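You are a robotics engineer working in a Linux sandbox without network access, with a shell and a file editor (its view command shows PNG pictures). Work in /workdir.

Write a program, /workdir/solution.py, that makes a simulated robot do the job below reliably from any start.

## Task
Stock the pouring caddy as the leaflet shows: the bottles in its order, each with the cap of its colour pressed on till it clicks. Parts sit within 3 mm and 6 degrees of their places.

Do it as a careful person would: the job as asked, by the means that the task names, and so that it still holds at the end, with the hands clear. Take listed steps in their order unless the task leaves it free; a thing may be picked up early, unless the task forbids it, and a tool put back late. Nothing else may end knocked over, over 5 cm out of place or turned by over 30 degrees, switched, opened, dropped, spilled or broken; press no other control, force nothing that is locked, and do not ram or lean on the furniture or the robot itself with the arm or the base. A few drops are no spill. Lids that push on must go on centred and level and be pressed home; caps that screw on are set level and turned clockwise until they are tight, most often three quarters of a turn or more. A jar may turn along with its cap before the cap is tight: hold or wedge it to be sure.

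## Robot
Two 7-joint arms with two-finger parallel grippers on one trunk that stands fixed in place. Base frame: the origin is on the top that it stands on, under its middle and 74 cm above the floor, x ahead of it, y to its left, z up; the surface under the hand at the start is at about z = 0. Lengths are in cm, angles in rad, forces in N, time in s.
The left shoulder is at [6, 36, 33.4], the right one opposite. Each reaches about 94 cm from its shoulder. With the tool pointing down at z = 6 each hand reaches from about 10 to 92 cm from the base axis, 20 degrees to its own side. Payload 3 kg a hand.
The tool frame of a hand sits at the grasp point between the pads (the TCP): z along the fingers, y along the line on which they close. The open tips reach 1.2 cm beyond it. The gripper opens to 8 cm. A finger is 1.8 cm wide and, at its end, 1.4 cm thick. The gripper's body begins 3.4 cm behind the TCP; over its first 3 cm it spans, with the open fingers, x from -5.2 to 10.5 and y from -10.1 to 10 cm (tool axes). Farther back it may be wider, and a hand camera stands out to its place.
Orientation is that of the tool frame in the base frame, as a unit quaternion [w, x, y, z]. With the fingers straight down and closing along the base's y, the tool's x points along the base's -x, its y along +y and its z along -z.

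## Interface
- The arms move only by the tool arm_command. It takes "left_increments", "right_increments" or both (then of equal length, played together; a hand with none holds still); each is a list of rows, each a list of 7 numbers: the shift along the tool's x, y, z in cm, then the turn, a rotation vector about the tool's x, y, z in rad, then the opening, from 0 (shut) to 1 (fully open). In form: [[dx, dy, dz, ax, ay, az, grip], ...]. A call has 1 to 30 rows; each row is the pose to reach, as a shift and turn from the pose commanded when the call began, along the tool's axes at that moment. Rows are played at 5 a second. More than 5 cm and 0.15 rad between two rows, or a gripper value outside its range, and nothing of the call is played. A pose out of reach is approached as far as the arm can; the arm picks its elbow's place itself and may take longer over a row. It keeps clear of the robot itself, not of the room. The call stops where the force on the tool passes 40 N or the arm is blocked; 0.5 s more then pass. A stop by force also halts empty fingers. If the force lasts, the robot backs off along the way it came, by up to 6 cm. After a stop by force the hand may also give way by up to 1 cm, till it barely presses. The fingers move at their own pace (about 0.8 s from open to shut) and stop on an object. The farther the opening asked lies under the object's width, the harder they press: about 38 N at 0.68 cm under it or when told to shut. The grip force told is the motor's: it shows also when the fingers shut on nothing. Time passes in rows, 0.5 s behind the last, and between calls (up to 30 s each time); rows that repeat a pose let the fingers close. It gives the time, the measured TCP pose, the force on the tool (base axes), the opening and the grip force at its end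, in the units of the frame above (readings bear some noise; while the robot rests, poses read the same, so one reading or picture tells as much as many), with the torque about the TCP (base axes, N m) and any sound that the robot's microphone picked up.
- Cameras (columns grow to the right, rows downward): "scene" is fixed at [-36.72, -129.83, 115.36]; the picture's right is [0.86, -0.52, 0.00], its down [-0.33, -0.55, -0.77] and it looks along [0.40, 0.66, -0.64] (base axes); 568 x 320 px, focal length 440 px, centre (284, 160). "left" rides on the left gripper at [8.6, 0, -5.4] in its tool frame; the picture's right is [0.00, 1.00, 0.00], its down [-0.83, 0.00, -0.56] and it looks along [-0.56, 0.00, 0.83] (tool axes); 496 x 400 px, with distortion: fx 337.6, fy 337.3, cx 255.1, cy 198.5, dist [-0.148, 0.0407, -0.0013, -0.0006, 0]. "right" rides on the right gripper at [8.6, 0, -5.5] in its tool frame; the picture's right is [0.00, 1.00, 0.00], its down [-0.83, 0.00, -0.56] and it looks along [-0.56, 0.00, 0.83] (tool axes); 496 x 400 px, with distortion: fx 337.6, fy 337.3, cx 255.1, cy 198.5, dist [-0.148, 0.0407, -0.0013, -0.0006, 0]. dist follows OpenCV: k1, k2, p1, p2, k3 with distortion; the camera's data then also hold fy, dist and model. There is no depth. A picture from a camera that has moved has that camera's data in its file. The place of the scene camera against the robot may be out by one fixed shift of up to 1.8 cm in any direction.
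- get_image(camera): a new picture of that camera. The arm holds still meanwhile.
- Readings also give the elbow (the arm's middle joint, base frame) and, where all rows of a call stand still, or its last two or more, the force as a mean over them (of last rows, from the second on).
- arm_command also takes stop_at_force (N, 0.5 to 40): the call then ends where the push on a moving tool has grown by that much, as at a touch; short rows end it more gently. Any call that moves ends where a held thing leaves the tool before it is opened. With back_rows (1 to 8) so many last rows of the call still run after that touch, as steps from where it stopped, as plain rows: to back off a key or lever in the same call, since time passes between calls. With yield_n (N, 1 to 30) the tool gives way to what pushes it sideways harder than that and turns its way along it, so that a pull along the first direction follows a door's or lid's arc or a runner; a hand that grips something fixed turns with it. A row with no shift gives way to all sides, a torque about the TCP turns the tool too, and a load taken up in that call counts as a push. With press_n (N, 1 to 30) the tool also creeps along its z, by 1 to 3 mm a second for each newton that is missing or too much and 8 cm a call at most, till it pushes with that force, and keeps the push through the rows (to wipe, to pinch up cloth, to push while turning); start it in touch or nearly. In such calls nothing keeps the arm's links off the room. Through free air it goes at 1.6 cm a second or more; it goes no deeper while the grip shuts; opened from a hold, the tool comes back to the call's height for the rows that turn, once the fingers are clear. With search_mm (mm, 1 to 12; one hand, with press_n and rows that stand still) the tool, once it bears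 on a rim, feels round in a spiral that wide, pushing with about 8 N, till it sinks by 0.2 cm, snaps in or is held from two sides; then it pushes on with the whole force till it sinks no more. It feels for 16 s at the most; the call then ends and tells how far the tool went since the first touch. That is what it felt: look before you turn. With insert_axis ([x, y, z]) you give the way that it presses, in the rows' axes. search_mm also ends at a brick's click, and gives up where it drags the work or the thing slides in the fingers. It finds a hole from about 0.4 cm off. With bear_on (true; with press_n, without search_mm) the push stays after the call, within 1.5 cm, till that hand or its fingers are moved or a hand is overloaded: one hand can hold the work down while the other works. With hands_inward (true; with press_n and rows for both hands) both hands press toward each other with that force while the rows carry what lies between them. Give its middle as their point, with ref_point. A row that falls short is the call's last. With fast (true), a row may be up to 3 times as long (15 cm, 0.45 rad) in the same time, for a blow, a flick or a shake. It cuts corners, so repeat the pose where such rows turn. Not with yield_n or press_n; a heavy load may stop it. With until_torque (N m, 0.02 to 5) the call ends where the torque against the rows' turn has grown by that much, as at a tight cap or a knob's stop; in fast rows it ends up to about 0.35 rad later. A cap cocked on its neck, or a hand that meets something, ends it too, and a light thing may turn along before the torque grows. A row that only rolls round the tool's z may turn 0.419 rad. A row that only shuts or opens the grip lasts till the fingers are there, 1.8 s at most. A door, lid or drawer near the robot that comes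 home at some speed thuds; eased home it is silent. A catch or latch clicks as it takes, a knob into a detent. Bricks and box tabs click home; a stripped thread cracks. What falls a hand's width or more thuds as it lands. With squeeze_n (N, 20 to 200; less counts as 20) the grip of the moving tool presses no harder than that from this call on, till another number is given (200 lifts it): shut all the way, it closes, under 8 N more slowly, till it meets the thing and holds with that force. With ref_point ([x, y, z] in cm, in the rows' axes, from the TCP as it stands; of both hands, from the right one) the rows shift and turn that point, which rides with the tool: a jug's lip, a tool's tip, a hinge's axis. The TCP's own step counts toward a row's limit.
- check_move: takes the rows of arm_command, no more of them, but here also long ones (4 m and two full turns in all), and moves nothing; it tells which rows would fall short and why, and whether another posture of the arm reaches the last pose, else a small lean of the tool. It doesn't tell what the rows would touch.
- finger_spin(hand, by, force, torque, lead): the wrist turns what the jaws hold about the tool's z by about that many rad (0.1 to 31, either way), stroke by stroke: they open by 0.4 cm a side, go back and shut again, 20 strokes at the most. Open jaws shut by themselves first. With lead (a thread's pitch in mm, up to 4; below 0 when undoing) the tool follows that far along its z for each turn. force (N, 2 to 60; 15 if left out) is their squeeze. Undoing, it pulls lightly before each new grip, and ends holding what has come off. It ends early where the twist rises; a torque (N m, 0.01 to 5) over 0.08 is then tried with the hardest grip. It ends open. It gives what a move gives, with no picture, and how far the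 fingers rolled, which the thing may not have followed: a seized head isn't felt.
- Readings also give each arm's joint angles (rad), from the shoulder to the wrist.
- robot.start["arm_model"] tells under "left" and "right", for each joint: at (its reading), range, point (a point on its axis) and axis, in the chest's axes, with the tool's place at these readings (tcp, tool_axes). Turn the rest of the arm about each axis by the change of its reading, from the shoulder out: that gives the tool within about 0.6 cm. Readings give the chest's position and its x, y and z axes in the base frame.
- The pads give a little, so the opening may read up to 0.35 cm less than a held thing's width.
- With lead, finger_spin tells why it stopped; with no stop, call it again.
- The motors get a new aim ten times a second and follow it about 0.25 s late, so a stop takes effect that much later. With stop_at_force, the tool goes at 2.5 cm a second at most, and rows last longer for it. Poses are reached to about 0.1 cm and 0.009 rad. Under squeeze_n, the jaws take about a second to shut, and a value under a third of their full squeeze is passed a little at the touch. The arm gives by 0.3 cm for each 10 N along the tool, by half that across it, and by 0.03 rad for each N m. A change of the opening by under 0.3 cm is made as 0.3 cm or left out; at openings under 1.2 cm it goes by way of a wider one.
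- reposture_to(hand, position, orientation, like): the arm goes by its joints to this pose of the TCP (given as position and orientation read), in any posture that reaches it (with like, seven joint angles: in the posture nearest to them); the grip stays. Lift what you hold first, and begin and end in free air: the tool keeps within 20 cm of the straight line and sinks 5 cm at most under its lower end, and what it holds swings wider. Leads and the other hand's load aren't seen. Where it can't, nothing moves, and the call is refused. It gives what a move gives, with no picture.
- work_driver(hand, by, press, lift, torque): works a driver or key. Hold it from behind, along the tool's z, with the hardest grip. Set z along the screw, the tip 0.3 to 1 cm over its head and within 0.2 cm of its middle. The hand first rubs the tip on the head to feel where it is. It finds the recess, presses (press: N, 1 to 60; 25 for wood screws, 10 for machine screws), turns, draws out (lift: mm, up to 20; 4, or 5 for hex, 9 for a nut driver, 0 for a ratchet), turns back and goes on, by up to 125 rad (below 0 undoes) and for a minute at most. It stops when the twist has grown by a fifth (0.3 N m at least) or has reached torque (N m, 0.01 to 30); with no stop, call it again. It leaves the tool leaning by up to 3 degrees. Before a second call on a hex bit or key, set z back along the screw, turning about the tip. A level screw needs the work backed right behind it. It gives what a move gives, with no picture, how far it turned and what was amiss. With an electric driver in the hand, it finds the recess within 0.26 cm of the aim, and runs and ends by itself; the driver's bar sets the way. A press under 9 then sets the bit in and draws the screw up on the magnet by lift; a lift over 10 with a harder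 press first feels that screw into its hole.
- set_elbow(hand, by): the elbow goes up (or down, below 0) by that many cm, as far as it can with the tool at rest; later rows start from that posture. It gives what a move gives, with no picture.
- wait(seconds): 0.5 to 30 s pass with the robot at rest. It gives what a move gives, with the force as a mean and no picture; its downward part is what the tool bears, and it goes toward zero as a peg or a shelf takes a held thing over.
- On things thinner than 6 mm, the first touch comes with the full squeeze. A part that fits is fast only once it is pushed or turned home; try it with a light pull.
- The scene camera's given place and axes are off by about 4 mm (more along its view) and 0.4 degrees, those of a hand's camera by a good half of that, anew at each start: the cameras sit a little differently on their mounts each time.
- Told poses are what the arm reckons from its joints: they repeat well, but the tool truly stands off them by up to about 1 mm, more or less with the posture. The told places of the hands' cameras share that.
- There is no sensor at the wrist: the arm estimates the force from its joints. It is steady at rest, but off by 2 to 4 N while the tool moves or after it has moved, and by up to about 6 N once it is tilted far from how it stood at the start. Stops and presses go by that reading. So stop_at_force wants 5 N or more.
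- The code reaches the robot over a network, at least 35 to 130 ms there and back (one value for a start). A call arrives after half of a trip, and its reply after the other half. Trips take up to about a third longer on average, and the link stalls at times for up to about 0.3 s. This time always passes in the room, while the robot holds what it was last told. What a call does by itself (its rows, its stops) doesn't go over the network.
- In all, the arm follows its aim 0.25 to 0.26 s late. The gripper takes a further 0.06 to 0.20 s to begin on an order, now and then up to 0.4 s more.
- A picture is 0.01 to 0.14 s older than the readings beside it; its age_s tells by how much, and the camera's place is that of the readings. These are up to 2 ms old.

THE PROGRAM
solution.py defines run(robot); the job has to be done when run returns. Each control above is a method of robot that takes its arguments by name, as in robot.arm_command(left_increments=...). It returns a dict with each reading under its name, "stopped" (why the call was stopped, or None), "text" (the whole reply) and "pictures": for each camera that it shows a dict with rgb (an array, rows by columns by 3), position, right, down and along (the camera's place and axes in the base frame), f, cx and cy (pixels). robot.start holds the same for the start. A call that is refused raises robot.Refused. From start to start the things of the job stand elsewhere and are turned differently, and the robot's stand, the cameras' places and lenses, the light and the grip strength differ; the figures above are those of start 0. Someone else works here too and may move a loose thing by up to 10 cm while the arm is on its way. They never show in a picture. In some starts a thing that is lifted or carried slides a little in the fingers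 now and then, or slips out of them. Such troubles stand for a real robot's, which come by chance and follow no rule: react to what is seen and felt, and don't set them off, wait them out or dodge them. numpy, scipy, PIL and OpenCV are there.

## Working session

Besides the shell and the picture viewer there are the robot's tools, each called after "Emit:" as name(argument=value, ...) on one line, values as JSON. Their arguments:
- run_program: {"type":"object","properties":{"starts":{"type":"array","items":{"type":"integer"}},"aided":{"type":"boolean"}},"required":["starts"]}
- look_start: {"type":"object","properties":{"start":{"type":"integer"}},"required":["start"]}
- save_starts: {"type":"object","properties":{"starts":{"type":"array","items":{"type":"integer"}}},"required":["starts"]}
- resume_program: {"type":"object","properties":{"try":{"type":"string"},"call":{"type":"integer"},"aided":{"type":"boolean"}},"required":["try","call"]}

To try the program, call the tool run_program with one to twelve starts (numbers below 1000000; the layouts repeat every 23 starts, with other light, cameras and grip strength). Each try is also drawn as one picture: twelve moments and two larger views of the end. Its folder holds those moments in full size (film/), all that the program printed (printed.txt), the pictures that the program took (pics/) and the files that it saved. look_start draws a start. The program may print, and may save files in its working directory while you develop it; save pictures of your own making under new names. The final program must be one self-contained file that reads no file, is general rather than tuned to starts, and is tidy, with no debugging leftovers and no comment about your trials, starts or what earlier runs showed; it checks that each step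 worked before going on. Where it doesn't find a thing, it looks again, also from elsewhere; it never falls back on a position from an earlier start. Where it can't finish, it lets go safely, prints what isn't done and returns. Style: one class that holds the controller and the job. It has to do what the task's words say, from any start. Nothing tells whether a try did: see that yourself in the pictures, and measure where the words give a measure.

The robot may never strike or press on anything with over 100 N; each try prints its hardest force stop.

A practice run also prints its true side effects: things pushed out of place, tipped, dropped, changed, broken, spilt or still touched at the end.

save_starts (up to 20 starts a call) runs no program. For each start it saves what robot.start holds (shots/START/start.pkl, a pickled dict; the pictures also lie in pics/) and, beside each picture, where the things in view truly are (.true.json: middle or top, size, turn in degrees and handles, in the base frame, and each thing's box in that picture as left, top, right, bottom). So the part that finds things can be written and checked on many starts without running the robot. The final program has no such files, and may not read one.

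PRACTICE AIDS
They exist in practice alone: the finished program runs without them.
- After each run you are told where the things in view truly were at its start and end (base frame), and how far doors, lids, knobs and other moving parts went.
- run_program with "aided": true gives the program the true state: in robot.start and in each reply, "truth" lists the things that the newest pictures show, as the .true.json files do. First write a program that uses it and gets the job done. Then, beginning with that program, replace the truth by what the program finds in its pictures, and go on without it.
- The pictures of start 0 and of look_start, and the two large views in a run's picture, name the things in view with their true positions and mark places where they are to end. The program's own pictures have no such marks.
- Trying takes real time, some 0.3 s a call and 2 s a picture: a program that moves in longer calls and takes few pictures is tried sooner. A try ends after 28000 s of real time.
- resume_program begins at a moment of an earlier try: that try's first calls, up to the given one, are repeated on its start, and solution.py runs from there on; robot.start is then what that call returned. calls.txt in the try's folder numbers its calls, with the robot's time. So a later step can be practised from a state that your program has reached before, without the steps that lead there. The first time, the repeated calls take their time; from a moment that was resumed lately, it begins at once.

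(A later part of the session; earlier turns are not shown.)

```bash
cd /workdir && cat src/70_handling.py src/80_job.py
```

```text
    # ---- planning picks and places

    def obstacles(self, thing):
        """What a hand at the thing must keep clear of, the arms aside."""
        return Solids(TRUNK + [zone._replace(pad=BERTH - 0.2) for zone in FOOT_ZONES] + self.room_solids + self.solids(thing))

    def reach(self, hand, grip, thing, poses, costs=(0.0,), head_on=False):
        """The cheapest way to hold the thing by that grip in one of the poses: from straight above, or head on along the fingers."""
        poses = (np.array(poses)[:, None] @ thing.shape.turns).reshape(-1, 4, 4)
        tools = poses @ grip.pose
        costs = np.repeat(costs, len(thing.shape.turns)) + grip.cost + 3 * np.abs(tools[:, 2, 1])
        lifts = -tools[:, :3, 2] if head_on else np.tile(UP, (len(tools), 1))
        usable = np.flatnonzero(is_over_table(tools, grip))
        if not len(usable):
            return None
        spheres, scene = hand_spheres(opening_for(grip)), self.obstacles(thing)
        for part, least, wanted in ((spheres[:len(HAND_SPHERES)], 0.25, 0.8), (spheres[len(HAND_SPHERES):], 0.05, 0.3)):
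            centres = np.hstack([carry(tools[usable], part[:, :3]) + run * lifts[usable, None] for run in np.linspace(0, thing.shape.clearing, 3)])
            gaps = scene.room(centres, np.tile(part[:, 3], 3))
            costs[usable] += 3 * np.exp(-np.maximum(gaps, 0) / wanted)
            usable = usable[gaps > least]
            if not len(usable):
                return None
        postures, index = solve_postures(hand, tools[usable], 41)
        costs = costs[usable[index]] + self.effort(hand, postures)
        order = np.argsort(costs)
        best = np.r_[order[:300], order[300::len(order) // 400 + 1]]
        chosen = usable[index[best]]
        for park in self.parks(OTHER[hand]) if len(best) else ():
            if found := self.descent(hand, grip, thing, park, postures[best], poses[chosen], lifts[chosen], costs[best]):
                return found
        return None

    def descent(self, hand, grip, thing, park, postures, poses, lifts, costs):
        """Of the postures that hold the thing in the poses, the cheapest to which the arm can come down."""
        scene, spheres = self.scene(hand, park, 0, thing), hand_spheres(opening_for(grip))
        gaps = arm_room(hand, postures, spheres[:7], *scene)
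        if gaps.max() <= 0:
            return None
        postures, poses, lifts, costs = (values[gaps > 0] for values in (postures, poses, lifts, costs + 2 * np.exp(-np.maximum(gaps, 0) / 1.5)))
        loaded, tools = with_load(spheres, thing, grip), poses @ grip.pose
        full = CRUISE - (carry(tools[0], loaded[:, :3])[:, 2] - loaded[:, 3]).min()
        runs = np.linspace(0, max(full, 7), 13)[:, None, None]
        beyond = np.maximum(runs - thing.shape.clearing, 0)
        is_beyond = beyond.ravel() > 0
        outward = unit((tools - ARM_FOOT[hand])[:, :3, 3] * (1, 1, 0))
        for extra, slant in enumerate((0 * outward, -tools[:, :3, 2] * (1, 1, 0), outward, 2 * outward - 0.5 * UP, np.eye(3)[0] + 0 * outward)):
            paths, counts = follow(hand, postures, shifts((runs - beyond) * lifts + beyond * (UP + slant)) @ tools)
            totals, found = costs + 0.15 * (len(runs) - counts), []
            hopeful = [option for option in np.argsort(totals) if counts[option] > 4]
            for option in hopeful[:8] + hopeful[8::6]:
                if found and totals[option] > min(found)[0]:
                    break
                path, steps = paths[option, :counts[option]], slice(counts[option])
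                gaps = np.where(is_beyond[steps], arm_room(hand, path, loaded, *scene), arm_room(hand, path, spheres, *scene))
                to_thing = arm_room(hand, path, spheres, Solids(replace(thing, pose=poses[option]).solids))
                is_open = np.cumprod((gaps > np.linspace(-0.2, 0.8, 13)[steps]) & (to_thing > -0.1)) > 0
                tops = np.flatnonzero(is_open & is_beyond[steps] & (np.minimum(gaps, to_thing) > 1.5))
                if len(tops) and is_open[4]:
                    found.append((costs[option] + 0.15 * (len(runs) - 1 - tops[-1]), option, tops[-1]))
            if found:
                cost, option, top = min(found)
                return Reach(cost + min(extra, 1), hand, grip, poses[option], paths[option, top], park, lifts[option])
        return None

    def snatches(self, cap):
        """Ways to get a cap out of a corner with a loose grip, whichever way it lies: random tries, of which the roomiest breed."""
        low, high = np.array([(0, -1.1, -0.9, 0.5), (2 * np.pi, 1.1, 0.9, 0.85)])
        grip = Grip(shift(z=1.8) @ DOWN, 2.8, 5, True)
        spheres, scene = hand_spheres(opening_for(grip)), self.obstacles(cap)
        tries = self.rng.uniform(low, high, (2500, 4))
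        for count in (80, 60, 0):
            yaws, tilts, offsets, heights = tries.T
            tools = shift(*cap.middle) @ turn("z", yaws) @ shifts(np.c_[offsets, 0 * offsets, heights]) @ turn("y", tilts) @ DOWN
            gaps = scene.room(carry(tools, spheres[:, :3]), spheres[:, 3]) - 9 * ~is_over_table(tools, grip)
            order = np.argsort(-np.minimum(gaps, 0.6) - self.rng.uniform(0, 0.1, len(gaps)))
            tries = np.clip(tries[order[:count]].repeat(12, 0) + self.rng.normal(size=(12 * count, 4)) * (0.1, 0.07, 0.15, 0.1), low, high)
        stand_in, chosen = replace(cap, shape=replace(CAP, spins=1)), order[:240]
        poses, costs = tools[chosen] @ inverse(grip.pose), 3 * offsets[chosen] ** 2 + 3 * (heights[chosen] - 0.5)
        found = filter(None, (self.reach(hand, grip, stand_in, poses[part::2], costs[part::2], True) for hand in HANDS for part in (0, 1)))
        return [pick._replace(pose=cap.pose, grip=grip._replace(pose=inverse(cap.pose) @ pick.pose @ grip.pose)) for pick in found]

    def reach_seat(self, hand, grip, thing):
        """Like reach, for the thing's seat; what slides in far may be let go above it."""
        drops = np.arange(0, max(thing.shape.entry - 1.5, 0.1), 0.5)
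        return None if grip.loose else self.reach(hand, grip, thing, [shift(z=drop) @ thing.goal for drop in drops], drops)

    def free_places(self, thing, avoid=()):
        """Places on the table where the thing can be put down, the roomy ones near the caddy first."""
        clearance = CELL * ndimage.distance_transform_edt(np.pad(self.free, 1))[1:-1:10, 1:-1:10].ravel()
        places = self.grid[::10, ::10].reshape(-1, 3)
        around_it = Solids(self.solids(thing) + TRUNK + FOOT_ZONES + [drum(14, 0, 5, shift(*place)) for place in avoid])
        clearance = np.minimum(clearance, around_it.room(places[:, None] + UP, np.array([7.0])) + 7)
        order = np.argsort(0.5 * norm(places - self.caddy.middle) - 4 * clearance + np.abs(places[:, 0] - 35))
        chosen = []
        for place in places[order][clearance[order] > min(thing.shape.radius, 4) + 2]:
            if all(norm(place - other) > 9 for other in chosen):
                chosen.append(place)
        return chosen[:10]

    def reach_stopover(self, hand, grip, thing, avoid=()):
        """A way to put the thing down: best so that it can be seated from there, else as near to its usual rest as may be."""
        finishers, options = self.finishers(thing), []
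        rank = thing.shape.best_rest(grip)
        for place in self.free_places(thing, avoid):
            for rest in thing.shape.rests[rank:max(rank + 1, 2)]:
                for angle in around(1 if thing.shape.spins == ROUND and abs(rest[2, 2]) > 0.9 else 8):
                    pose = shift(*place) @ turn("z", angle) @ rest
                    if put := self.reach(hand, grip, thing, [pose]):
                        takes = filter(None, (self.reach(*finisher, thing, [pose], head_on=True) for finisher in finishers))
                        options.append(put._replace(cost=put.cost + min((take.cost for take in takes), default=30 + rest[2, 2] ** 2)))
            if sum(option.cost < 30 or rank or not finishers for option in options) > 2:
                break
        return min(options, key=lambda option: option.cost, default=None)

    def finishers(self, thing):
        """The hands and the usual grips with which the thing can be seated, if what it belongs in is ready."""
        if thing.host is not self.caddy and thing.host not in self.done:
            return []
        return [(hand, grip) for hand in HANDS for grip in thing.shape.grips if self.reach_seat(hand, grip, thing)]

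    def plan_pick(self, thing, avoid=()):
        """The best way to take the thing: so that it can be seated at once, else, or to clear some places, for a stopover."""
        picks = []
        for choice in (thing.shape.grips, thing.shape.spare_grips):
            direct = []
            for grip, hand in itertools.product(sorted(choice, key=lambda grip: grip.cost), HANDS):
                if direct and 2 * grip.cost + 2 > min(direct)[0]:
                    break
                if pick := self.reach(hand, grip, thing, [thing.pose], head_on=thing.base is None):
                    picks.append(pick)
                    if put := not avoid and self.reach_seat(hand, grip, thing):
                        direct.append((pick.cost + put.cost, len(picks) - 1))
            if direct:
                return picks[min(direct)[1]]
            if any(pick.cost < 9 and not thing.shape.best_rest(pick.grip) for pick in picks):
                break
        else:
            if thing.shape is CAP:
                picks += self.snatches(thing)
        for pick in sorted(picks, key=lambda pick: pick.cost + 6 * thing.shape.best_rest(pick.grip))[:6]:
            if self.reach_stopover(pick.hand, pick.grip, thing, avoid):
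                return pick
        return None

    # ---- picking and placing

    def held(self):
        """The load, as it is now in the hand."""
        return replace(self.load.thing, pose=self.tool(self.load.hand) @ inverse(self.load.grip.pose))

    def settle(self, hand, goal, point, tolerance):
        """Nudges the tool until a point that rides with it is where it would be with the tool at the goal."""
        for _ in range(4):
            tool = self.tool(hand)
            miss = (carry(goal, [point]) - carry(tool, [point]))[0]
            if norm(miss * (1, 1, 0.4)) < tolerance:
                break
            self.glide(hand, shift(*0.8 * miss) @ tool)

    def check_load(self):
        thing, hand, grip = self.load
        if not max(grip.width - (1.5 if grip.loose else 0.5), 0.08) < self.read(hand, "finger_gap") < grip.width + 0.3:
            self.last_seen[thing] = self.held().middle
            self.load = None
            raise Setback(f"the {thing} is not in the fingers")

    def pick(self, thing, way):
        _, hand, grip, pose, posture, park, lift = way
        hold, clearing = inverse(thing.pose) @ pose @ grip.pose, thing.shape.clearing
        self.travel(hand, posture, park)
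        self.review(self.picture(hand), thing)
        if norm((thing.pose @ hold - pose @ grip.pose)[:3, 3]) > 1.2:
            raise Setback(f"the {thing} has shifted")
        self.opening[hand] = opening_for(grip)
        self.come_down(hand, thing.pose @ hold, lift, clearing)
        self.review(self.picture(hand), thing)
        goal = thing.pose @ hold
        self.approach(hand, shift(*(clearing - 0.5) * lift) @ goal, goal, stride=0.7, stop_at_force=7)
        self.settle(hand, goal, np.zeros(3), 0.13)
        slack = inverse(goal) @ self.tool(hand)
        self.set_fingers(hand, 0, squeeze_n=thing.shape.squeeze)
        self.load = Load(thing, hand, grip._replace(pose=grip.pose @ shift(slack[0, 3], 0, slack[2, 3])))
        self.move(thing, None)
        thing.base, self.misses = None, 0
        self.check_load()
        self.rise(hand)
        self.check_load()

    def aim(self, host):
        """Looks at the load and at what it goes into, and corrects where both are taken to be."""
        thing, hand, grip = self.load
        picture = self.picture(hand)
        self.check_load()
        spin = 0.01 * (thing.shape.spins < ROUND)
        axes = shift(*picture.tool[:3, 3]) @ turn("z", heading(picture.tool[:3, 1]) - np.pi / 2)
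        kept, slid = (0.015, 0.015, 0.02, 0.008, 0.012, spin), (0.08, 0.03, 0.35, 0.01, 0.06, spin)
        found = clearest(*(sight(self.held(), [picture], self.solids(), spread, axes, TRUST) for spread in (kept, slid)))
        if found.score > 0.4 * thing.shape.sure and not grip.loose:
            self.load = Load(thing, hand, grip._replace(pose=inverse(found.pose) @ picture.tool))
        self.review(picture, host)
        if host and host.base:
            spread = np.add(sliding(host, 0.04), (0, 0, 0.02, 0, 0, 0))
            self.move(host, fit(host, [picture], self.solids(host) + self.held().solids, spread).pose)

    def edge_in(self, rim):
        """Works a sharp-edged load over the rim, one corner first; where that meets the rim, it tries a little to the side."""
        thing, hand, grip = self.load
        corners, steps = (np.array(column) for column in zip(*thing.shape.ways_in))
        tools = rim @ steps @ grip.pose
        canted = follow(hand, np.tile(self.posture(hand), (len(tools), 1)), [tools[:, 1]] * 2)[0][:, -1]
        gaps = np.minimum(arm_room(hand, canted, hand_spheres(grip.width), *self.scene(hand, self.posture(OTHER[hand]), 0)), 20 * limit_room(canted).min(1) - 0.5)
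        best = np.argmax(np.minimum(gaps, 1) - 0.1 * norm((corners - grip.pose[:3, 3])[:, :2]))
        if gaps[best] < 0:
            return
        aside = unit(np.cross(UP, rim[:3, :3] @ corners[best]))
        for offset in (0, 0.09, -0.09, 0.18, -0.18):
            goal = shift(*offset * aside) @ tools[best, 0]
            self.approach(hand, shift(z=0.4 * bool(offset)) @ self.tool(hand), goal, stride=0.7)
            self.settle(hand, goal, carry(inverse(grip.pose), [corners[best]])[0], 0.045)
            _, dipped, pressed, upright, centred = tools[best] @ inverse(tools[best, 0]) @ self.tool(hand)
            if not self.glide(hand, dipped, stride=0.2, stop_at_force=6):
                self.glide(hand, pressed, stride=0.2, start=dipped)
                if not self.glide(hand, upright, centred, stride=0.2, start=pressed, stop_at_force=12):
                    return
                break
        self.misses += 1
        raise Setback(f"the {thing} does not go in")

    def slide_in(self, pose, entry):
        """Lowers the load to that pose, feeling for the opening if it meets the rim."""
        thing, hand, _ = self.load
        for force in (7, 14):
            self.glide(hand, shift(z=pose[2, 3] - self.held().pose[2, 3] - 0.1) @ self.tool(hand), stride=0.4, stop_at_force=force)
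            self.check_load()
            off = (self.held().pose - pose)[:3, 3]
            if off[2] < max(0.4, min(0.8, entry / 2)) and norm(off[:2]) < 0.7:
                return
            if force == 7 and off[2] > entry - 0.6 > 0:
                self.play(hand, np.zeros((2, 6)), press_n=8, search_mm=min(4 + 2 * self.misses, 9), insert_axis=(-self.tool(hand)[2, :3]).tolist())
                self.check_load()
        self.misses += 1
        raise Setback(f"the {thing} does not go in")

    def press_on(self):
        """Presses the cap in the fingers down, ever harder, until it clicks."""
        cap, hand, _ = self.load
        for force in (22, 30, 37):
            if "snap" not in self.heard:
                self.glide(hand, shift(z=-1.8) @ self.tool(hand), stride=0.15, stop_at_force=force)
        if "snap" not in self.heard:
            self.misses += 1
            raise Setback(f"the {cap} has not clicked")

    def place(self, put, host):
        """Brings the load down as planned, into the host or onto the table, and lets go."""
        thing, hand, _ = self.load
        local = inverse(host.pose) @ put.pose if host else put.pose
        entry = thing.shape.entry - (put.pose - thing.goal)[2, 3] if host else 0
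        self.travel(hand, put.posture, put.park)
        for height in (thing.shape.clearing, entry + 0.35):
            self.aim(host)
            pose = host.pose @ local if host else local
            self.come_down(hand, pose @ self.load.grip.pose, UP, height)
        if host and thing.shape.corner and self.misses % 3 < 2:
            self.edge_in(shift(z=entry) @ pose)
        else:
            self.settle(hand, shift(z=height) @ pose @ self.load.grip.pose, inverse(self.load.grip.pose)[:3, 3], 0.045 if host else 0.3)
        self.heard = ""
        self.slide_in(pose, entry)
        if host and thing.shape is CAP:
            self.press_on()
            self.done.add(thing)
        self.set_fingers(hand, opening_for(self.load.grip))
        self.load = None
        self.move(thing, thing.goal if host else pose)
        thing.base = host
        self.rise(hand)
        self.set_fingers(hand, FULL_GAP)

    def take(self, thing):
        """Picks the thing up or, if it is hemmed in, the nearest of its neighbours that can be moved."""
        loose = [other for other in self.stock if other.pose is not None and other.base is None and other is not thing]
        for other in [thing] + sorted(loose, key=lambda other: norm(other.middle - thing.middle)):
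            if norm(other.middle - thing.middle) < 22 and (way := self.plan_pick(other, [] if other is thing else [thing.middle])):
                return self.pick(other, way)
        raise Setback(f"neither hand can take the {thing} to its place")

    def deliver(self, due):
        """Seats the load if it is the thing that is due and the grip allows it, else puts it down on the table."""
        thing, hand, grip = self.load
        seat = thing is due and self.reach_seat(hand, grip, thing)
        avoid = [] if thing is due else [due.middle]
        if stopover := (not seat or self.misses > 1) and self.reach_stopover(hand, grip, thing, avoid):
            self.place(stopover, None)
        elif seat:
            self.place(seat, thing.host)
        else:
            raise Setback(f"there is no place for the {thing}")

    # ---- the job

    def is_seated(self, thing):
        """Tells if the thing was last seen in its seat."""
        if thing.pose is None or thing.base is not thing.host or thing.shape is CAP:
            return False
        off = inverse(thing.goal) @ thing.pose
        return norm(off[:3, 3]) < 0.35 and lean(off) < 0.09

    def recover(self):
        """Gets the hands clear of the table after a setback."""
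        for hand in HANDS:
            if self.load and self.load.hand == hand:
                with suppress(Setback):
                    self.check_load()
            if not self.load and self.opening[hand] == 0:
                self.set_fingers(hand, max(self.read(hand, "finger_gap") + 0.8, 1.3))
            self.rise(hand)
            if not self.load and self.opening[hand] < FULL_GAP:
                self.set_fingers(hand, FULL_GAP)

    def step(self, thing):
        """Takes the thing one move nearer to its seat."""
        self.find_lost(thing)
        if not self.load and not self.is_seated(thing):
            if thing.shape is CAP and abs(thing.pose[2, 2]) < 0.5:
                self.face_cap(thing)
            self.take(thing)
        if self.load:
            hand = self.load.hand
            self.deliver(thing)
            if thing.base is thing.host and thing not in self.done and not self.is_near_seat(thing, [self.picture(hand)]):
                self.move(thing, None)
        if self.is_seated(thing):
            self.done.add(thing)

    def put_in(self, thing):
        for _ in range(ATTEMPTS):
            try:
                self.step(thing)
            except Setback as setback:
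                print(f"{thing}: {setback}")
                self.recover()
            if thing in self.done:
                return
        if self.load:
            self.let_go()

    def let_go(self):
        """Puts the load down on a free place of the table, however it is held."""
        thing, hand, grip = self.load
        for place in self.free_places(thing, self.held().middle):
            with suppress(Setback):
                if put := self.reach(hand, grip, thing, [shift(*place) @ turn("z", angle) for angle in around(4)], np.zeros(4)):
                    self.place(put, None)
                    self.move(thing, None)
                    return
            self.recover()
            if not self.load:
                return

    def start_up(self):
        """Lifts both hands and draws them back from whatever stands ahead."""
        for hand in HANDS:
            self.calibrate(hand, self.robot.start["pictures"][hand])
            pose = self.tool(hand)
            pose[2, 3] = max(pose[2, 3], 39)
            self.glide(hand, pose)
            pose[0, 3] = min(pose[0, 3], 44)
            self.glide(hand, pose)

    def work(self):
        self.start_up()
        self.survey()
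        for thing in self.stock:
            if thing.host is self.caddy or thing.host in self.done:
                self.put_in(thing)
        for thing in self.stock:
            if thing not in self.done:
                print(f"Not done: the {thing} is not in its place.")


def run(robot):
    CaddyStocker(robot).work()
```

```bash
cd /workdir && cat src/20_arms.py dev/hook.py dev/build.py dev/ed.py; cat dev/p.sh; ls runs | tail -30
```

```text
# ---------------------------------------------------------------------------------- the arms

HANDS = ("left", "right")
OTHER = {"left": "right", "right": "left"}
ARM_FOOT = {"left": shift(6, 36, 0.1), "right": shift(6, -36, 0.1)}
# Each link's frame in that of the link before, and how joint readings map to their turns.
LINK_STEPS = [shift(*offset) @ turn("x", twist * np.pi / 2) for offset, twist in (
    ((0, 0, 33.3), 0), ((0, 0, 0), -1), ((0, -31.6, 0), 1), ((8.25, 0, 0), 1),
    ((-8.25, 38.4, 0), -1), ((0, 0, 0), 1), ((8.8, 0, 0), 1))]
JOINT_SIGN = {"left": np.array([-1, 1, -1, -1, -1, -1, -1]), "right": np.array([1, 1, 1, -1, 1, -1, 1])}
JOINT_ZERO = {"left": np.pi * np.array([0, 0, 0, 0, 0, 1, -0.25]), "right": np.pi * np.array([0, 0, 0, 0, 0, 1, 0.25])}
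TOOL_STEP = {"left": shift(z=20.72) @ turn("z", 1.25 * np.pi), "right": shift(z=20.72) @ turn("z", 0.75 * np.pi)}
JOINT_LOW = np.array([-2.86, -1.72, -2.86, 0.45, -2.86, -0.57, -3.64])
JOINT_HIGH = np.array([2.86, 1.72, 2.86, 3.03, 2.86, 2.45, 2.07])
# Out of the way, pointing sideways, with the shoulder's housing set along x or along y.
PARKS = np.array([[-1.3, -0.1, 0, 1.9, 0, 1.3, -0.8], [0, -0.2, -1.4, 1.9, 0, 1.3, -0.8]])
DOWN = turn("y", np.pi)
CAMERA = shift(8.57, 0, -5.54) @ turn("y", -0.5974) @ turn("z", np.pi / 2)
FULL_GAP = 8.0


def beads(start, end, radius, count):
    return [(*point, radius) for point in np.linspace(start, end, count)]


LINK_SPHERES = {
    1: [(0, 0, -15.9, 5.5), (0, 0, -11.2, 4.9), (0, -1.1, -6.4, 4.8), (0, -3.2, -2.1, 5.7), (0, -8, 1.5, 5.7), (0, -3, 0, 5.6)],
    2: [(0, -1.7, 7.5, 6.1), (0, -3.4, 4.4, 6.0), (0, -7, 1.9, 5.8)] + beads((0, -11, 0), (0, -19, 0), 5.8, 3),
    3: beads((0, 0, -12), (0, 0, -8), 5.8, 2) + beads((3, 2, -4), (8.25, 6, 0), 5.8, 3),
    4: beads((0, 0, 6), (-5, 4, 2), 5.8, 3) + beads((-8.25, 8, 0), (-8.25, 12, 0), 5.8, 2),
    5: (beads((0, 0, -26), (0, 2, -20), 5.8, 3) + beads((0, 6, -16), (0, 6.3, -13), 4.2, 2)
        + beads((0, 6, -8.9), (0, 7.4, -4.6), 3.4, 2) + [(0, 4, 0, 5.1), (0, 8.1, 0.6, 4.8)]),
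    6: [(-1.7, -1.2, 0.9, 5.2), (5, 0, 0, 5.3)] + beads((9, -2.9, 0), (8.4, 4.4, 0), 4.6, 3)}
HAND_SPHERES = np.array(
    beads((0, 0, -13.3), (0, 0, -16), 4.6, 2) + beads((0, -6.8, -12.7), (0, 6.8, -12.7), 2.2, 5)
    + [bead for z in (-5.8, -8.0, -10.0) for bead in beads((0, -8, z), (0, 8, z), 2.3, 9)]
    + [bead for x in (-1.1, 1.1) for bead in beads((x, -9.2, -4.45), (x, 9.2, -4.45), 1.05, 13)]
    + [bead for y in (-0.9, 0.9) for bead in beads((-4.3, y, -5.2), (-4.3, y, -7.4), 1.15, 3)]
    + beads((3.5, 0, -9.1), (7.2, 0, -7.6), 0.9, 3) + [(9.2, 0, -6.6, 2.1)])
FINGER_SPHERES = np.array(
    [(x, y, z, 0.48) for x in (-0.45, 0.45) for y in (0.48, 0.95) for z in (0.72, -0.05)]
    + [(x, y, z, r) for x in (-0.4, 0.4) for y, z, r in ((1.4, -1.0, 0.6), (1.9, -1.9, 0.7))] + [(0, 1.8, -2.8, 1.0)])
# The arms' feet and columns, and the camera mast between them.
TRUNK = [solid for foot in ARM_FOOT.values() for solid in (
    drum(7.3, 0, 4, foot), drum(6.1, 0, 20, foot),
    box((-15.5, -9.5, 0), (1, 9.5, 1.5), foot), box((-14, -7.5, 0), (0, 7.5, 11), foot))] + [
    drum(4.9, 0, 8), box((-11, -2.8, 8), (7.5, 2.8, 11.2)), box((-45, -2.5, 11), (2.5, 2.5, 110))]
# The robot will not bring a hand or a link within this berth of its other links, or of a zone round each foot.
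BERTH = 1.75
FOOT_ZONES = [drum(8.9, 0, 14.1, foot)._replace(pad=BERTH) for foot in ARM_FOOT.values()]


def link_frames(hand, postures):
    """For each posture the frames of the seven links (1 to 7) and of the tool (8)."""
    angles = np.atleast_2d(postures) * JOINT_SIGN[hand] + JOINT_ZERO[hand]
    turns = turn("z", angles)
    frames = [np.broadcast_to(ARM_FOOT[hand], (len(angles), 4, 4))]
    for joint, step in enumerate(LINK_STEPS):
        frames.append(frames[-1] @ step @ turns[:, joint])
    return np.stack(frames + [frames[-1] @ TOOL_STEP[hand]], axis=1)


def tool_at(hand, posture):
    return link_frames(hand, posture)[0, 8]


def link_spheres(frames, links):
    spheres = [np.array(LINK_SPHERES[link]) for link in links]
    centres = [carry(frames[:, link], own[:, :3]) for link, own in zip(links, spheres)]
    return np.concatenate(centres, axis=1), np.concatenate(spheres)[:, 3]


def hand_spheres(gap):
    finger = FINGER_SPHERES + (0, gap / 2, 0, 0)
    return np.vstack([HAND_SPHERES, finger, finger * (1, -1, 1, 1)])


def arm_solids(hand, posture, with_hand=True):
    frames = link_frames(hand, posture)
    centres, radii = link_spheres(frames, LINK_SPHERES)
    gripper = [box((-5.3, -10.3, -18), (11, 10.3, 1.2), frames[0, 8])] if with_hand else []
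    return balls(np.c_[centres[0], radii]) + gripper


def finger_solids(tool, gap):
    return [box(low, high, tool @ turn("z", side) @ shift(y=gap / 2)) for side in (0, np.pi) for low, high in (
        ((-0.9, 0, -0.55), (0.9, 1.4, 1.2)), ((-1, 0.7, -1.6), (1, 2.3, -0.55)), ((-1.05, 0, -3.4), (1.05, 2.7, -1.6)))]


def outer_room(frames, spheres, solids):
    """For each posture the gap from the arm, with a margin, and from the tool's spheres to the solids."""
    return np.minimum(solids.room(*link_spheres(frames, range(2, 7))) - 0.8, solids.room(carry(frames[:, 8], spheres[:, :3]), spheres[:, 3]))


def inner_room(frames, spheres, zones):
    """For each posture the gap beyond the berth from the arm to itself and to the zones; a load needs no berth."""
    bare = len(HAND_SPHERES) + 2 * len(FINGER_SPHERES)
    (upper, upper_radii), (wrist, wrist_radii) = link_spheres(frames, (1, 2)), link_spheres(frames, (5, 6))
    gripper, radii = carry(frames[:, 8], spheres[:, :3]), spheres[:, 3] + BERTH * (np.arange(len(spheres)) < bare)
    far, far_radii = np.hstack([wrist[:, 3:], gripper]), np.r_[wrist_radii[3:] + BERTH, radii]
    return np.min([sphere_gap(far, far_radii, upper, upper_radii), sphere_gap(gripper[:, 7:], spheres[7:, 3], wrist[:, :5], wrist_radii[:5]),
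                   zones.room(gripper[:, :bare], spheres[:bare, 3]), zones.room(*link_spheres(frames, range(3, 7)))], axis=0)


def arm_room(hand, postures, spheres, solids, zones=None):
    """For each posture the room to spare; that toward the robot's own berth counts double, since it does no harm to meet it."""
    frames = link_frames(hand, postures)
    return np.minimum(outer_room(frames, spheres, solids), 2 * inner_room(frames, spheres, zones) if zones else np.inf)


def limit_room(postures):
    return np.minimum(postures - JOINT_LOW, JOINT_HIGH - postures)


def solve_postures(hand, tools, steps=65):
    """The postures that reach each tool pose, sampled over the last joint: (postures, pose index)."""
    last = np.linspace(-2.8, 2.8, steps)
    wrist = (tools @ inverse(TOOL_STEP[hand]))[:, None] @ inverse(LINK_STEPS[6] @ turn("z", last))
    index, last = np.repeat(np.arange(len(tools)), steps), np.tile(last, len(tools))
    wrist = wrist.reshape(-1, 4, 4)
    shoulder = np.einsum("nab,na->nb", wrist[:, :3, :3], (ARM_FOOT[hand] @ LINK_STEPS[0])[:3, 3] - wrist[:, :3, 3])
    upper, fore = np.hypot(31.6, 8.25), np.hypot(38.4, 8.25)
    with np.errstate(invalid="ignore"):
        elbow = (np.arccos((upper ** 2 + fore ** 2 - norm(shoulder) ** 2) / (2 * upper * fore))
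                 - np.pi - np.arctan(8.25 / 31.6) - np.arctan(8.25 / 38.4))
        across = 8.25 - 8.25 * np.cos(elbow) - 31.6 * np.sin(elbow)
        along = 8.25 * np.sin(elbow) - 31.6 * np.cos(elbow) - 38.4
        roll = np.arcsin(shoulder[:, 2] / across)
    real = np.isfinite(roll)
    index, last, wrist, shoulder, elbow, across, along, roll = (
        values[real] for values in (index, last, wrist, shoulder, elbow, across, along, roll))
    found = []
    for fifth in (roll, np.pi - roll):
        sixth = np.arctan2(along, across * np.cos(fifth)) - np.arctan2(shoulder[:, 1], shoulder[:, 0])
        chain = LINK_STEPS[3] @ turn("z", elbow) @ LINK_STEPS[4] @ turn("z", fifth) @ LINK_STEPS[5] @ turn("z", sixth)
        axes = wrist[:, :3, :3] @ np.swapaxes(chain[:, :3, :3], 1, 2)
        for side in (1, -1):
            found.append(np.c_[np.arctan2(side * axes[:, 1, 2], side * axes[:, 0, 2]), side * lean(axes),
                               np.arctan2(side * axes[:, 2, 1], -side * axes[:, 2, 0]), elbow, fifth, sixth, last])
    middle = (JOINT_LOW + JOINT_HIGH) / 2
    postures = ((np.vstack(found) - JOINT_ZERO[hand]) * JOINT_SIGN[hand] - middle + np.pi) % (2 * np.pi) - np.pi + middle
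    allowed = limit_room(postures).min(1) > 0.04
    return postures[allowed], np.tile(index, 4)[allowed]


def posture_cost(postures, start):
    """Low for postures that are near the start, far from the limits and not contorted."""
    return (0.5 * np.abs(postures - start).max(-1) + 1.5 * np.exp(-limit_room(postures) / 0.12).sum(-1)
            + np.abs(postures) @ (0.05, 0.1, 0.25, 0, 0.15, 0, 0))


def follow(hand, postures, legs):
    """For each posture those through which the tool reaches its pose of each leg in turn, and how many legs it can follow."""
    path, sound = [], []
    for goals in legs:
        for _ in range(2):
            frames = link_frames(hand, postures)
            tools = frames[:, 8]
            error = np.c_[(goals - tools)[:, :3, 3] / 100, np.cross(tools[:, :3, :3], goals[:, :3, :3], axis=1).sum(2) / 2]
            axes = frames[:, 1:8, :3, 2] * JOINT_SIGN[hand][:, None]
            levers = np.dstack([np.cross(axes, tools[:, None, :3, 3] - frames[:, 1:8, :3, 3]) / 100, axes])
            step = (levers @ np.linalg.solve(np.swapaxes(levers, 1, 2) @ levers + 1e-4 * np.eye(6), error[..., None]))[..., 0]
            postures = postures + step
        path.append(postures)
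        sound.append((np.abs(step).max(1) < 0.02) & (limit_room(postures).min(1) > 0.03))
    return np.stack(path, axis=1), np.cumprod(sound, axis=0).sum(0)




# ==== DEV HOOK (not in the final build)
import pickle as _pickle, time as _time, traceback as _tb, base64 as _b64, zlib as _zlib
np.set_printoptions(precision=2, suppress=True, linewidth=220)
_LOG = open("log.txt", "w", buffering=1) if __name__ != "__off__" else None
_print = print
def print(*a): _print(*a, file=_LOG)
_NAMES = {"caddy": "pouring caddy", "split cup": "split cup", "divider": "cup divider", "stirrer": "paint stirrer",
          "measuring cup": "measuring cup", "strainer": "flower strainer", "canvas": "small black canvas"}


class _Recorder:
    def __init__(self, robot, first=0):
        self._r, self.log, self.n = robot, [], first
        self.Refused, self.start = robot.Refused, robot.start
        self.log.append(("start", {}, self.slim(robot.start)))
        self.truth = robot.start.get("truth")
        self.first = first

    @staticmethod
    def slim(r):
        r = dict(r)
        if r.get("pictures"):
            r["pictures"] = {c: {k: v for k, v in p.items() if k != "rgb"} for c, p in r["pictures"].items()}
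        return r

    def __getattr__(self, name):
        def f(**kw):
            self.n += 1
            try:
                r = getattr(self._r, name)(**kw)
            except self._r.Refused as e:
                self.log.append((name, kw, str(e))); print(f"  [{self.n}] REFUSED", name, str(e)[:150])
                raise
            self.log.append((name, kw, self.slim(r)))
            if r.get("truth") is not None: self.truth = r["truth"]
            if r.get("stopped"): print(f"  [{self.n}] STOP {name}: {r['stopped'].split('; the commanded')[0].replace('the force on the tool changed by as much as was asked', 'touch')}")
            if r.get("heard"): print(f"  [{self.n}] HEARD {r['heard']}")
            for line in (r.get("text") or "").split("\n"):
                if line and not line.startswith(("clock", "left", "right", "chest", "stops so far", "heard")) and name != "get_image" and "stopped" not in line[:10].lower(): print(f"  [{self.n}] TEXT {line[:200]}")
            return r
        return f


_clearest, _scores = clearest, []
def clearest(*s):
    _scores.append(np.array([x.score for x in s])); return _clearest(*s)


class _Dev(CaddyStocker):
    current = None
    notes, states, t0 = [], {}, _time.time()

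    def say(self, *a):
        print(f"  [{self.robot.n}]", *a)

    def true_of(self, thing, near):
        name = _NAMES.get(thing.shape.name) or f"{thing.colour} {'paint bottle' if thing.shape is BOTTLE else 'spout cap'}"
        T = [t for t in self.robot.truth or [] if t["name"] == name]
        return min(T, key=lambda t: norm(np.array(t["centre"]) - near), default=None)

    def err(self, thing):
        if thing is None or thing.pose is None: return ""
        t = self.true_of(thing, thing.middle)
        return f"{thing} err {thing.middle - t['centre']} tilt {t['tilt']}" if t else ""

    def plain(self):
        index = lambda t: None if t is None else self.things.index(t)
        return dict(things=[(t.pose, index(t.base)) for t in self.things], mount={h: m.copy() for h, m in self.mount.items()},
                    load=self.load and (index(self.load.thing), self.load.hand, tuple(self.load.grip)), wood=dict(self.wood))

    def picture(self, hand):
        p = super().picture(hand)
        self.notes.append((self.robot.n, self.plain()))
        return p

    def plan_pick(self, thing, avoid=()):
        t = _time.process_time(); r = super().plan_pick(thing, avoid)
        if not r: return self.say(f"no pick for {thing} {thing.middle}")
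        self.say(f"pick {thing} {thing.middle} {r.hand} lean {np.degrees(lean(r.pose @ r.grip.pose @ DOWN)):.0f} w{r.grip.width} cost {r.cost:.1f} q{r.posture} cpu {_time.process_time() - t:.1f}")
        return r

    def resight(self, thing, picture, solids):
        r = super().resight(thing, picture, solids)
        if thing is self.current or r.score < 0.6 * thing.shape.sure: self.say(f"resight {thing} {r.score:.2f} d {six_of(inverse(thing.pose) @ r.pose) * (1, 1, 1, 57.3, 57.3, 57.3)}")
        return r

    def settle(self, hand, goal, point, tolerance):
        n = self.robot.n; super().settle(hand, goal, point, tolerance)
        self.say(f"settle x{self.robot.n - n} miss {(carry(goal, [point]) - carry(self.tool(hand), [point]))[0]} rot {six_of(inverse(goal) @ self.tool(hand))[3:] * 57.3}", self.err(self.current) if not self.load else "")

    def aim(self, host):
        g = self.load.grip.pose; h = host and host.pose
        _scores.clear(); super().aim(host)
        d = six_of(inverse(self.load.grip.pose) @ g)
        self.say(f"aim {_scores[0]} gap {self.read(self.load.hand, 'finger_gap'):.2f} dgrip {d[:3]} {d[3:] * 57.3} dhost {host and (host.pose - h)[:3, 3]}", self.err(self.held()), self.err(host))

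    def place(self, put, host):
        self.say(f"put {'seat' if host else 'stopover'} {put.pose[:3, 3]} cost {put.cost:.1f} q{put.posture}")
        super().place(put, host)

    def set_fingers(self, hand, opening, **options):
        if self.load and opening > 0:
            self.say(f"release at {self.held().pose[:3, 3] - self.load.thing.goal[:3, 3]} F {self.read(hand, 'wrist_force')}")
        super().set_fingers(hand, opening, **options)

    def edge_in(self, rim):
        self._rim = rim
        try: super().edge_in(rim)
        finally: self._rim = None

    _rim = None
    def glide(self, hand, *goals, **options):
        r = super().glide(hand, *goals, **options)
        if r and "falls short" in r: self.say("SHORT", six_of(inverse(goals[-1]) @ self.tool(hand)), self.posture(hand))
        if self._rim is not None and options.get("stride") == 0.2:
            d = six_of(inverse(self._rim) @ self.held().pose); g = six_of(inverse(self._rim) @ goals[-1] @ inverse(self.load.grip.pose))
            self.say(f"edge at {d[:3]} {(d[3:] * 57.3).round(1)} lag {(d - g)[:3]} F {self._rim[:3, :3].T @ self.read(hand, 'wrist_force')}")
        return r

    def is_near_seat(self, thing, pictures):
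        r = super().is_near_seat(thing, pictures)
        self.say("seated", r and self.is_seated(thing), _scores[-1], thing.pose is not None and six_of(inverse(thing.goal) @ thing.pose) * (1, 1, 1, 57.3, 57.3, 57.3), self.err(thing))
        return r

    def step(self, thing):
        self.current = thing
        if not self.load:
            st = self.plain(); index = self.things.index
            st.update(reading={k: v for k, v in self.reading.items() if k not in ("pictures", "truth")}, opening=dict(self.opening), done=[index(t) for t in self.done],
                      last_seen={index(t): v for t, v in self.last_seen.items()}, room=[tuple(s) for s in self.room_solids], grid=(self.grid[0, 0], self.grid[-1, -1]), free=np.packbits(self.free),
                      data={k: v for k, v in self.pad_views["left"][0].data.items() if k != "rgb"}, thing=index(thing))
            self.states[self.robot.n] = st
        print(f"== [{self.robot.n}] t={self.reading['clock']:.0f} real={_time.time() - self.t0:.0f} {thing}")
        super().step(thing)

    def restore(self, st):
        T = self.things
        for t, (pose, base) in zip(T, st["things"]): t.pose, t.base = pose, None if base is None else T[base]
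        self.load = st["load"] and Load(T[st["load"][0]], st["load"][1], Grip(*st["load"][2]))
        self.mount, self.wood, self.opening = st["mount"], st["wood"], st["opening"]
        self.reading = {**st["reading"], **self.reading}
        self.done, self.last_seen = {T[i] for i in st["done"]}, {T[i]: v for i, v in st["last_seen"].items()}
        self.room_solids = [Solid(*s) for s in st["room"]]
        self.grid = table_grid(st["grid"][0], st["grid"][1] + CELL / 2)
        self.free = np.unpackbits(st["free"])[:self.grid[..., 0].size].reshape(self.grid.shape[:2]).astype(bool)
        view = Picture({**st["data"], "rgb": np.zeros((400, 496, 3), np.uint8)}, "left", np.eye(4), CAMERA, [])
        self.pad_views = {h: [view] * 5 for h in HANDS}

    def start_up(self):
        if not _STATE: super().start_up()

    def survey(self):
        if _STATE: return self.restore(_STATE)
        super().survey()
        print("survey: missing", [str(t) for t in self.things if t.pose is None], "caddy", self.caddy.middle)

    def put_in(self, thing):
        i = self.stock.index(thing)
        if thing in self.done or _STATE and i + 3 < _STATE["thing"]: return
        if _ONLY is None or i in _ONLY: super().put_in(thing)


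def run(robot):
    r = _Recorder(robot, _FIRST)
    c = _Dev(r)
    try:
        c.work()
    except Exception:
        _tb.print_exc(file=_LOG); _tb.print_exc(file=__import__("sys").stdout)
    _print("not done:", [str(t) for t in c.stock if t not in c.done])
    _print(f"END calls {r.n} t={c.reading['clock']:.0f} real={_time.time() - c.t0:.0f} cpu={_time.process_time():.0f}")
    _pickle.dump(dict(log=r.log, first=r.first, notes=c.notes, states=c.states), open("rec.pkl", "wb"))


"usage: build.py final | dev [only=0,1,2] [resume=RUN:CALL (my numbering)] [exp=FILE]"
import sys,glob,pickle,base64,zlib
src=''.join(open(f).read() for f in sorted(glob.glob('/workdir/src/[0-9]*.py')))
if sys.argv[1]=='dev':
    o=dict(a.split('=') for a in sys.argv[2:]); src+=open('/workdir/dev/hook.py').read()
    src+=f"_ONLY = {eval('['+o['only']+']') if 'only' in o else None}\n"
    if 'resume' in o:
        run,call=o['resume'].split(':'); call=int(call); d=pickle.load(open(f'/workdir/runs/{run}/rec.pkl','rb'))
        k=max(n for n in d['states'] if n<=call); st=d['states'][k]; log=d['log'][:call-d['first']+1]
        for n,note in d['notes']:
            if k<n<=call: st.update(note)
        for nm,kw,r in log:
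            if isinstance(r,dict): st['reading'].update({a:b for a,b in r.items() if a not in('pictures','truth')})
            for h in('left','right'):
                if h+'_increments' in kw: st['opening'][h]=kw[h+'_increments'][-1][6]*8
        theirs=d.get('skew',0); theirs+=sum(isinstance(r,str) for _,_,r in log)
        print('resume_program call =',call-theirs)
        src+=f"_FIRST = {call-theirs}\n_STATE = _pickle.loads(_zlib.decompress(_b64.b64decode({base64.b64encode(zlib.compress(pickle.dumps(st)))!r})))\n"
    else: src+="_FIRST, _STATE = 0, None\n"
    if 'exp' in o: src+=open(o['exp']).read()
compile(src,'s','exec'); open('/workdir/solution.py','w').write(src); print(len(src.split('\n')),'lines')
def sub(p, old, new, count=1):
    p='/workdir/src/'+p; s=open(p).read(); assert old in s, (p, old[:60]); open(p,'w').write(s.replace(old,new,count))
def cut(p, a, b, new):
    p='/workdir/src/'+p; s=open(p).read(); i=s.index(a); j=s.index(b,i) if b else len(s); open(p,'w').write(s[:i]+new+s[j:])
#!/bin/bash
# p.sh RUN [from [to]] : compact printed.txt
grep -v "stops so far" /workdir/runs/$1/log.txt | sed -e 's/; the commanded.*//' -e 's/the force on the tool changed by as much as was asked/touch/' -e 's/ q\[.*//' -e 's/  */ /g' -e 's/stopped in //' -e 's/arm_command: //' -e 's/\[ /[/g' | awk -v a=${2:-0} -v b=${3:-99999} '{ if (match($0,/^(== | )\[[0-9]+\]/)) { s=$0; sub(/^[^[]*\[/,"",s); n=s+0 } if (n>=a && n<=b) print }' | grep -v "^Not done" | cut -c1-${W:-170}
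012_start6
013_start6
014_start0
014_start1
014_start10
014_start11
014_start2
014_start3
014_start4
014_start5
014_start6
014_start7
014_start8
014_start9
015_start10
015_start11
015_start2
015_start5
015_start6
015_start8
016_start1
016_start10
016_start13
016_start16
016_start18
016_start20
016_start4
016_start5
016_start6
016_start8
```

```bash
cd /workdir && cat dev/e3.py dev/d1.py dev/t40.sh; ls dev; grep -h "no longer" runs/*/log.txt | sed 's/.*: the//' | sort | uniq -c
```

```text
_work = _Dev.work
def _drops(self):
    _work(self)
    self.notes.append(("drops", self.robot.n))
    rng = np.random.default_rng(int(abs(self.caddy.middle[1]) * 100))
    for i in (int(rng.integers(6)), 6 + int(rng.integers(6)), 19, 18, 17, 16, 15, 14, 13, 12):
        t = self.stock[i]; self.done.discard(t); self.current = t
        try:
            if t.pose is None: continue
            way = self.plan_pick(t)
            if not way: continue
            self.pick(t, way); hand = self.load.hand
            for _ in range(30):
                target = self.caddy.middle + rng.uniform((-14, -38, 0), (16, 38, 0)); tool = self.tool(hand); tool[:2, 3] = target[:2]; tool[2, 3] += 1.5
                Q, _i = solve_postures(hand, tool[None])
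                if len(Q): Q = Q[arm_room(hand, Q, self.spheres(hand), *self.scene(hand, self.posture(OTHER[hand]), 10)) > 1.5]
                if len(Q): self.swing(hand, Q[np.argmin(self.effort(hand, Q))]); break
            self.last_seen[t] = self.held().middle; self.opening[hand] = FULL_GAP; self.load = None
            self.play(hand, [np.r_[rng.normal(size=3) * (1, 1, 0), rng.normal(size=3) * 0.03] * k for k in (0.6, 1.2, 1.8)])
            self.call("wait", seconds=2); n = self.robot.n; pics = []
            for _ in range(3): pics += self.overview([self.last_seen[t][:2]], 36, pics)
            tr = self.true_of(t, self.last_seen[t])
            print("DROP", i, n, self.robot.n, self.last_seen[t], tr and {k: tr[k] for k in tr if k != "box"})
        except Setback as e:
            print("drop failed", t, e); self.recover()
            if self.load: self.set_fingers(self.load.hand, FULL_GAP); self.load = None
    self.notes = [n for n in self.notes if n[0] != "drops"]
_Dev.work = _drops
"drop cases: montage"
from v import *
import re,ast
def cases():
    out=[]
    for s in (1,5,6,8,10,13,16,18,20):
        for l in open(f'/workdir/runs/016_start{s}/log.txt'):
            m=re.match(r'DROP (\d+) (\d+) (\d+) \[(.*?)\] (.*)',l)
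            if m: out.append((s,int(m[1]),int(m[2]),int(m[3]),np.array(m[4].split(),float),ast.literal_eval(m[5])))
    return out
if __name__=='__main__':
    runs={}; ims=[]; sel=eval(sys.argv[1]); sc=float(sys.argv[2])
    for s,i,a,b,where,tr in cases():
        if not sel(s,i): continue
        R=runs[s]=runs.get(s) or Run(f'016_start{s}')
        for n in R.pick(f'{a}:{b}')[:3]:
            P=R.picture(n); im=np.ascontiguousarray(cv2.resize(P.data['rgb'],None,fx=sc,fy=sc,interpolation=cv2.INTER_AREA)[::-1,::-1]); cv2.putText(im,f'{s}:{i}:{n}',(3,14),0,.5,(255,0,0),1); ims.append(im)
    mont(ims,3,'/workdir/pics/m.png',1)
(python3 t40.py "lambda s,i:s<=8 or s==13" /workdir/pics/m1.png > /tmp/o1 2>&1 & python3 t40.py "lambda s,i:s>8 and s!=13 " /workdir/pics/m2.png > /tmp/o2 2>&1; wait); cat /tmp/o1 /tmp/o2
python3 -c "
import cv2,numpy as np; cv2.imwrite('/workdir/pics/m.png',np.vstack([cv2.imread(f'/workdir/pics/m{i}.png') for i in(1,2)]))"
all.py
base.py
build.py
d1.py
data.py
dims.py
e1.py
e2.py
e3.py
ed.py
gaps.pkl
h.py
hook.py
ins.py
kin.py
lib.py
lint.py
meas.py
mont.py
mounts.pkl
p.sh
postures.pkl
q.py
rec.py
sb.py
t1.py
t10.py
t11.py
t12.py
t13.py
t14.py
t15.py
t16.py
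t17.py
t18.py
t19.py
t2.py
t20.py
t21.py
t22.py
t23.py
t24.py
t25.py
t26.py
t27.py
t28.py
t29.py
t3.py
t30.py
t31.py
t32.py
t33.py
t34.py
t35.py
t36.py
t37.py
t38.py
t39.py
t4.py
t40.py
t40.sh
t41.py
t5.py
t6.py
t7.py
t8.py
t9.py
tip.py
v.py
world0.pkl
world1.pkl
world10.pkl
world11.pkl
world12.pkl
world13.pkl
world14.pkl
world15.pkl
world17.pkl
world18.pkl
world19.pkl
world2.pkl
world20.pkl
world21.pkl
world22.pkl
world3.pkl
world4.pkl
world5.pkl
world6.pkl
world7.pkl
world8.pkl
world9.pkl
x_side.py
x_survey.py
z.py
zz.py
      2  green cap is no longer where it was
     10  orange bottle is no longer where it was
      1  orange cap is no longer where it was
      1  red cap is no longer where it was
      1  sky measuring cup is no longer where it was
     40  white split cup is no longer where it was
      1  wood stirrer is no longer where it was
      1  yellow cap is no longer where it was
      1 drop failed black canvas the yellow cap is no longer where it was
      1 drop failed pink strainer the orange cap is no longer where it was
      2 drop failed purple cap the purple cap is no longer where it was
```

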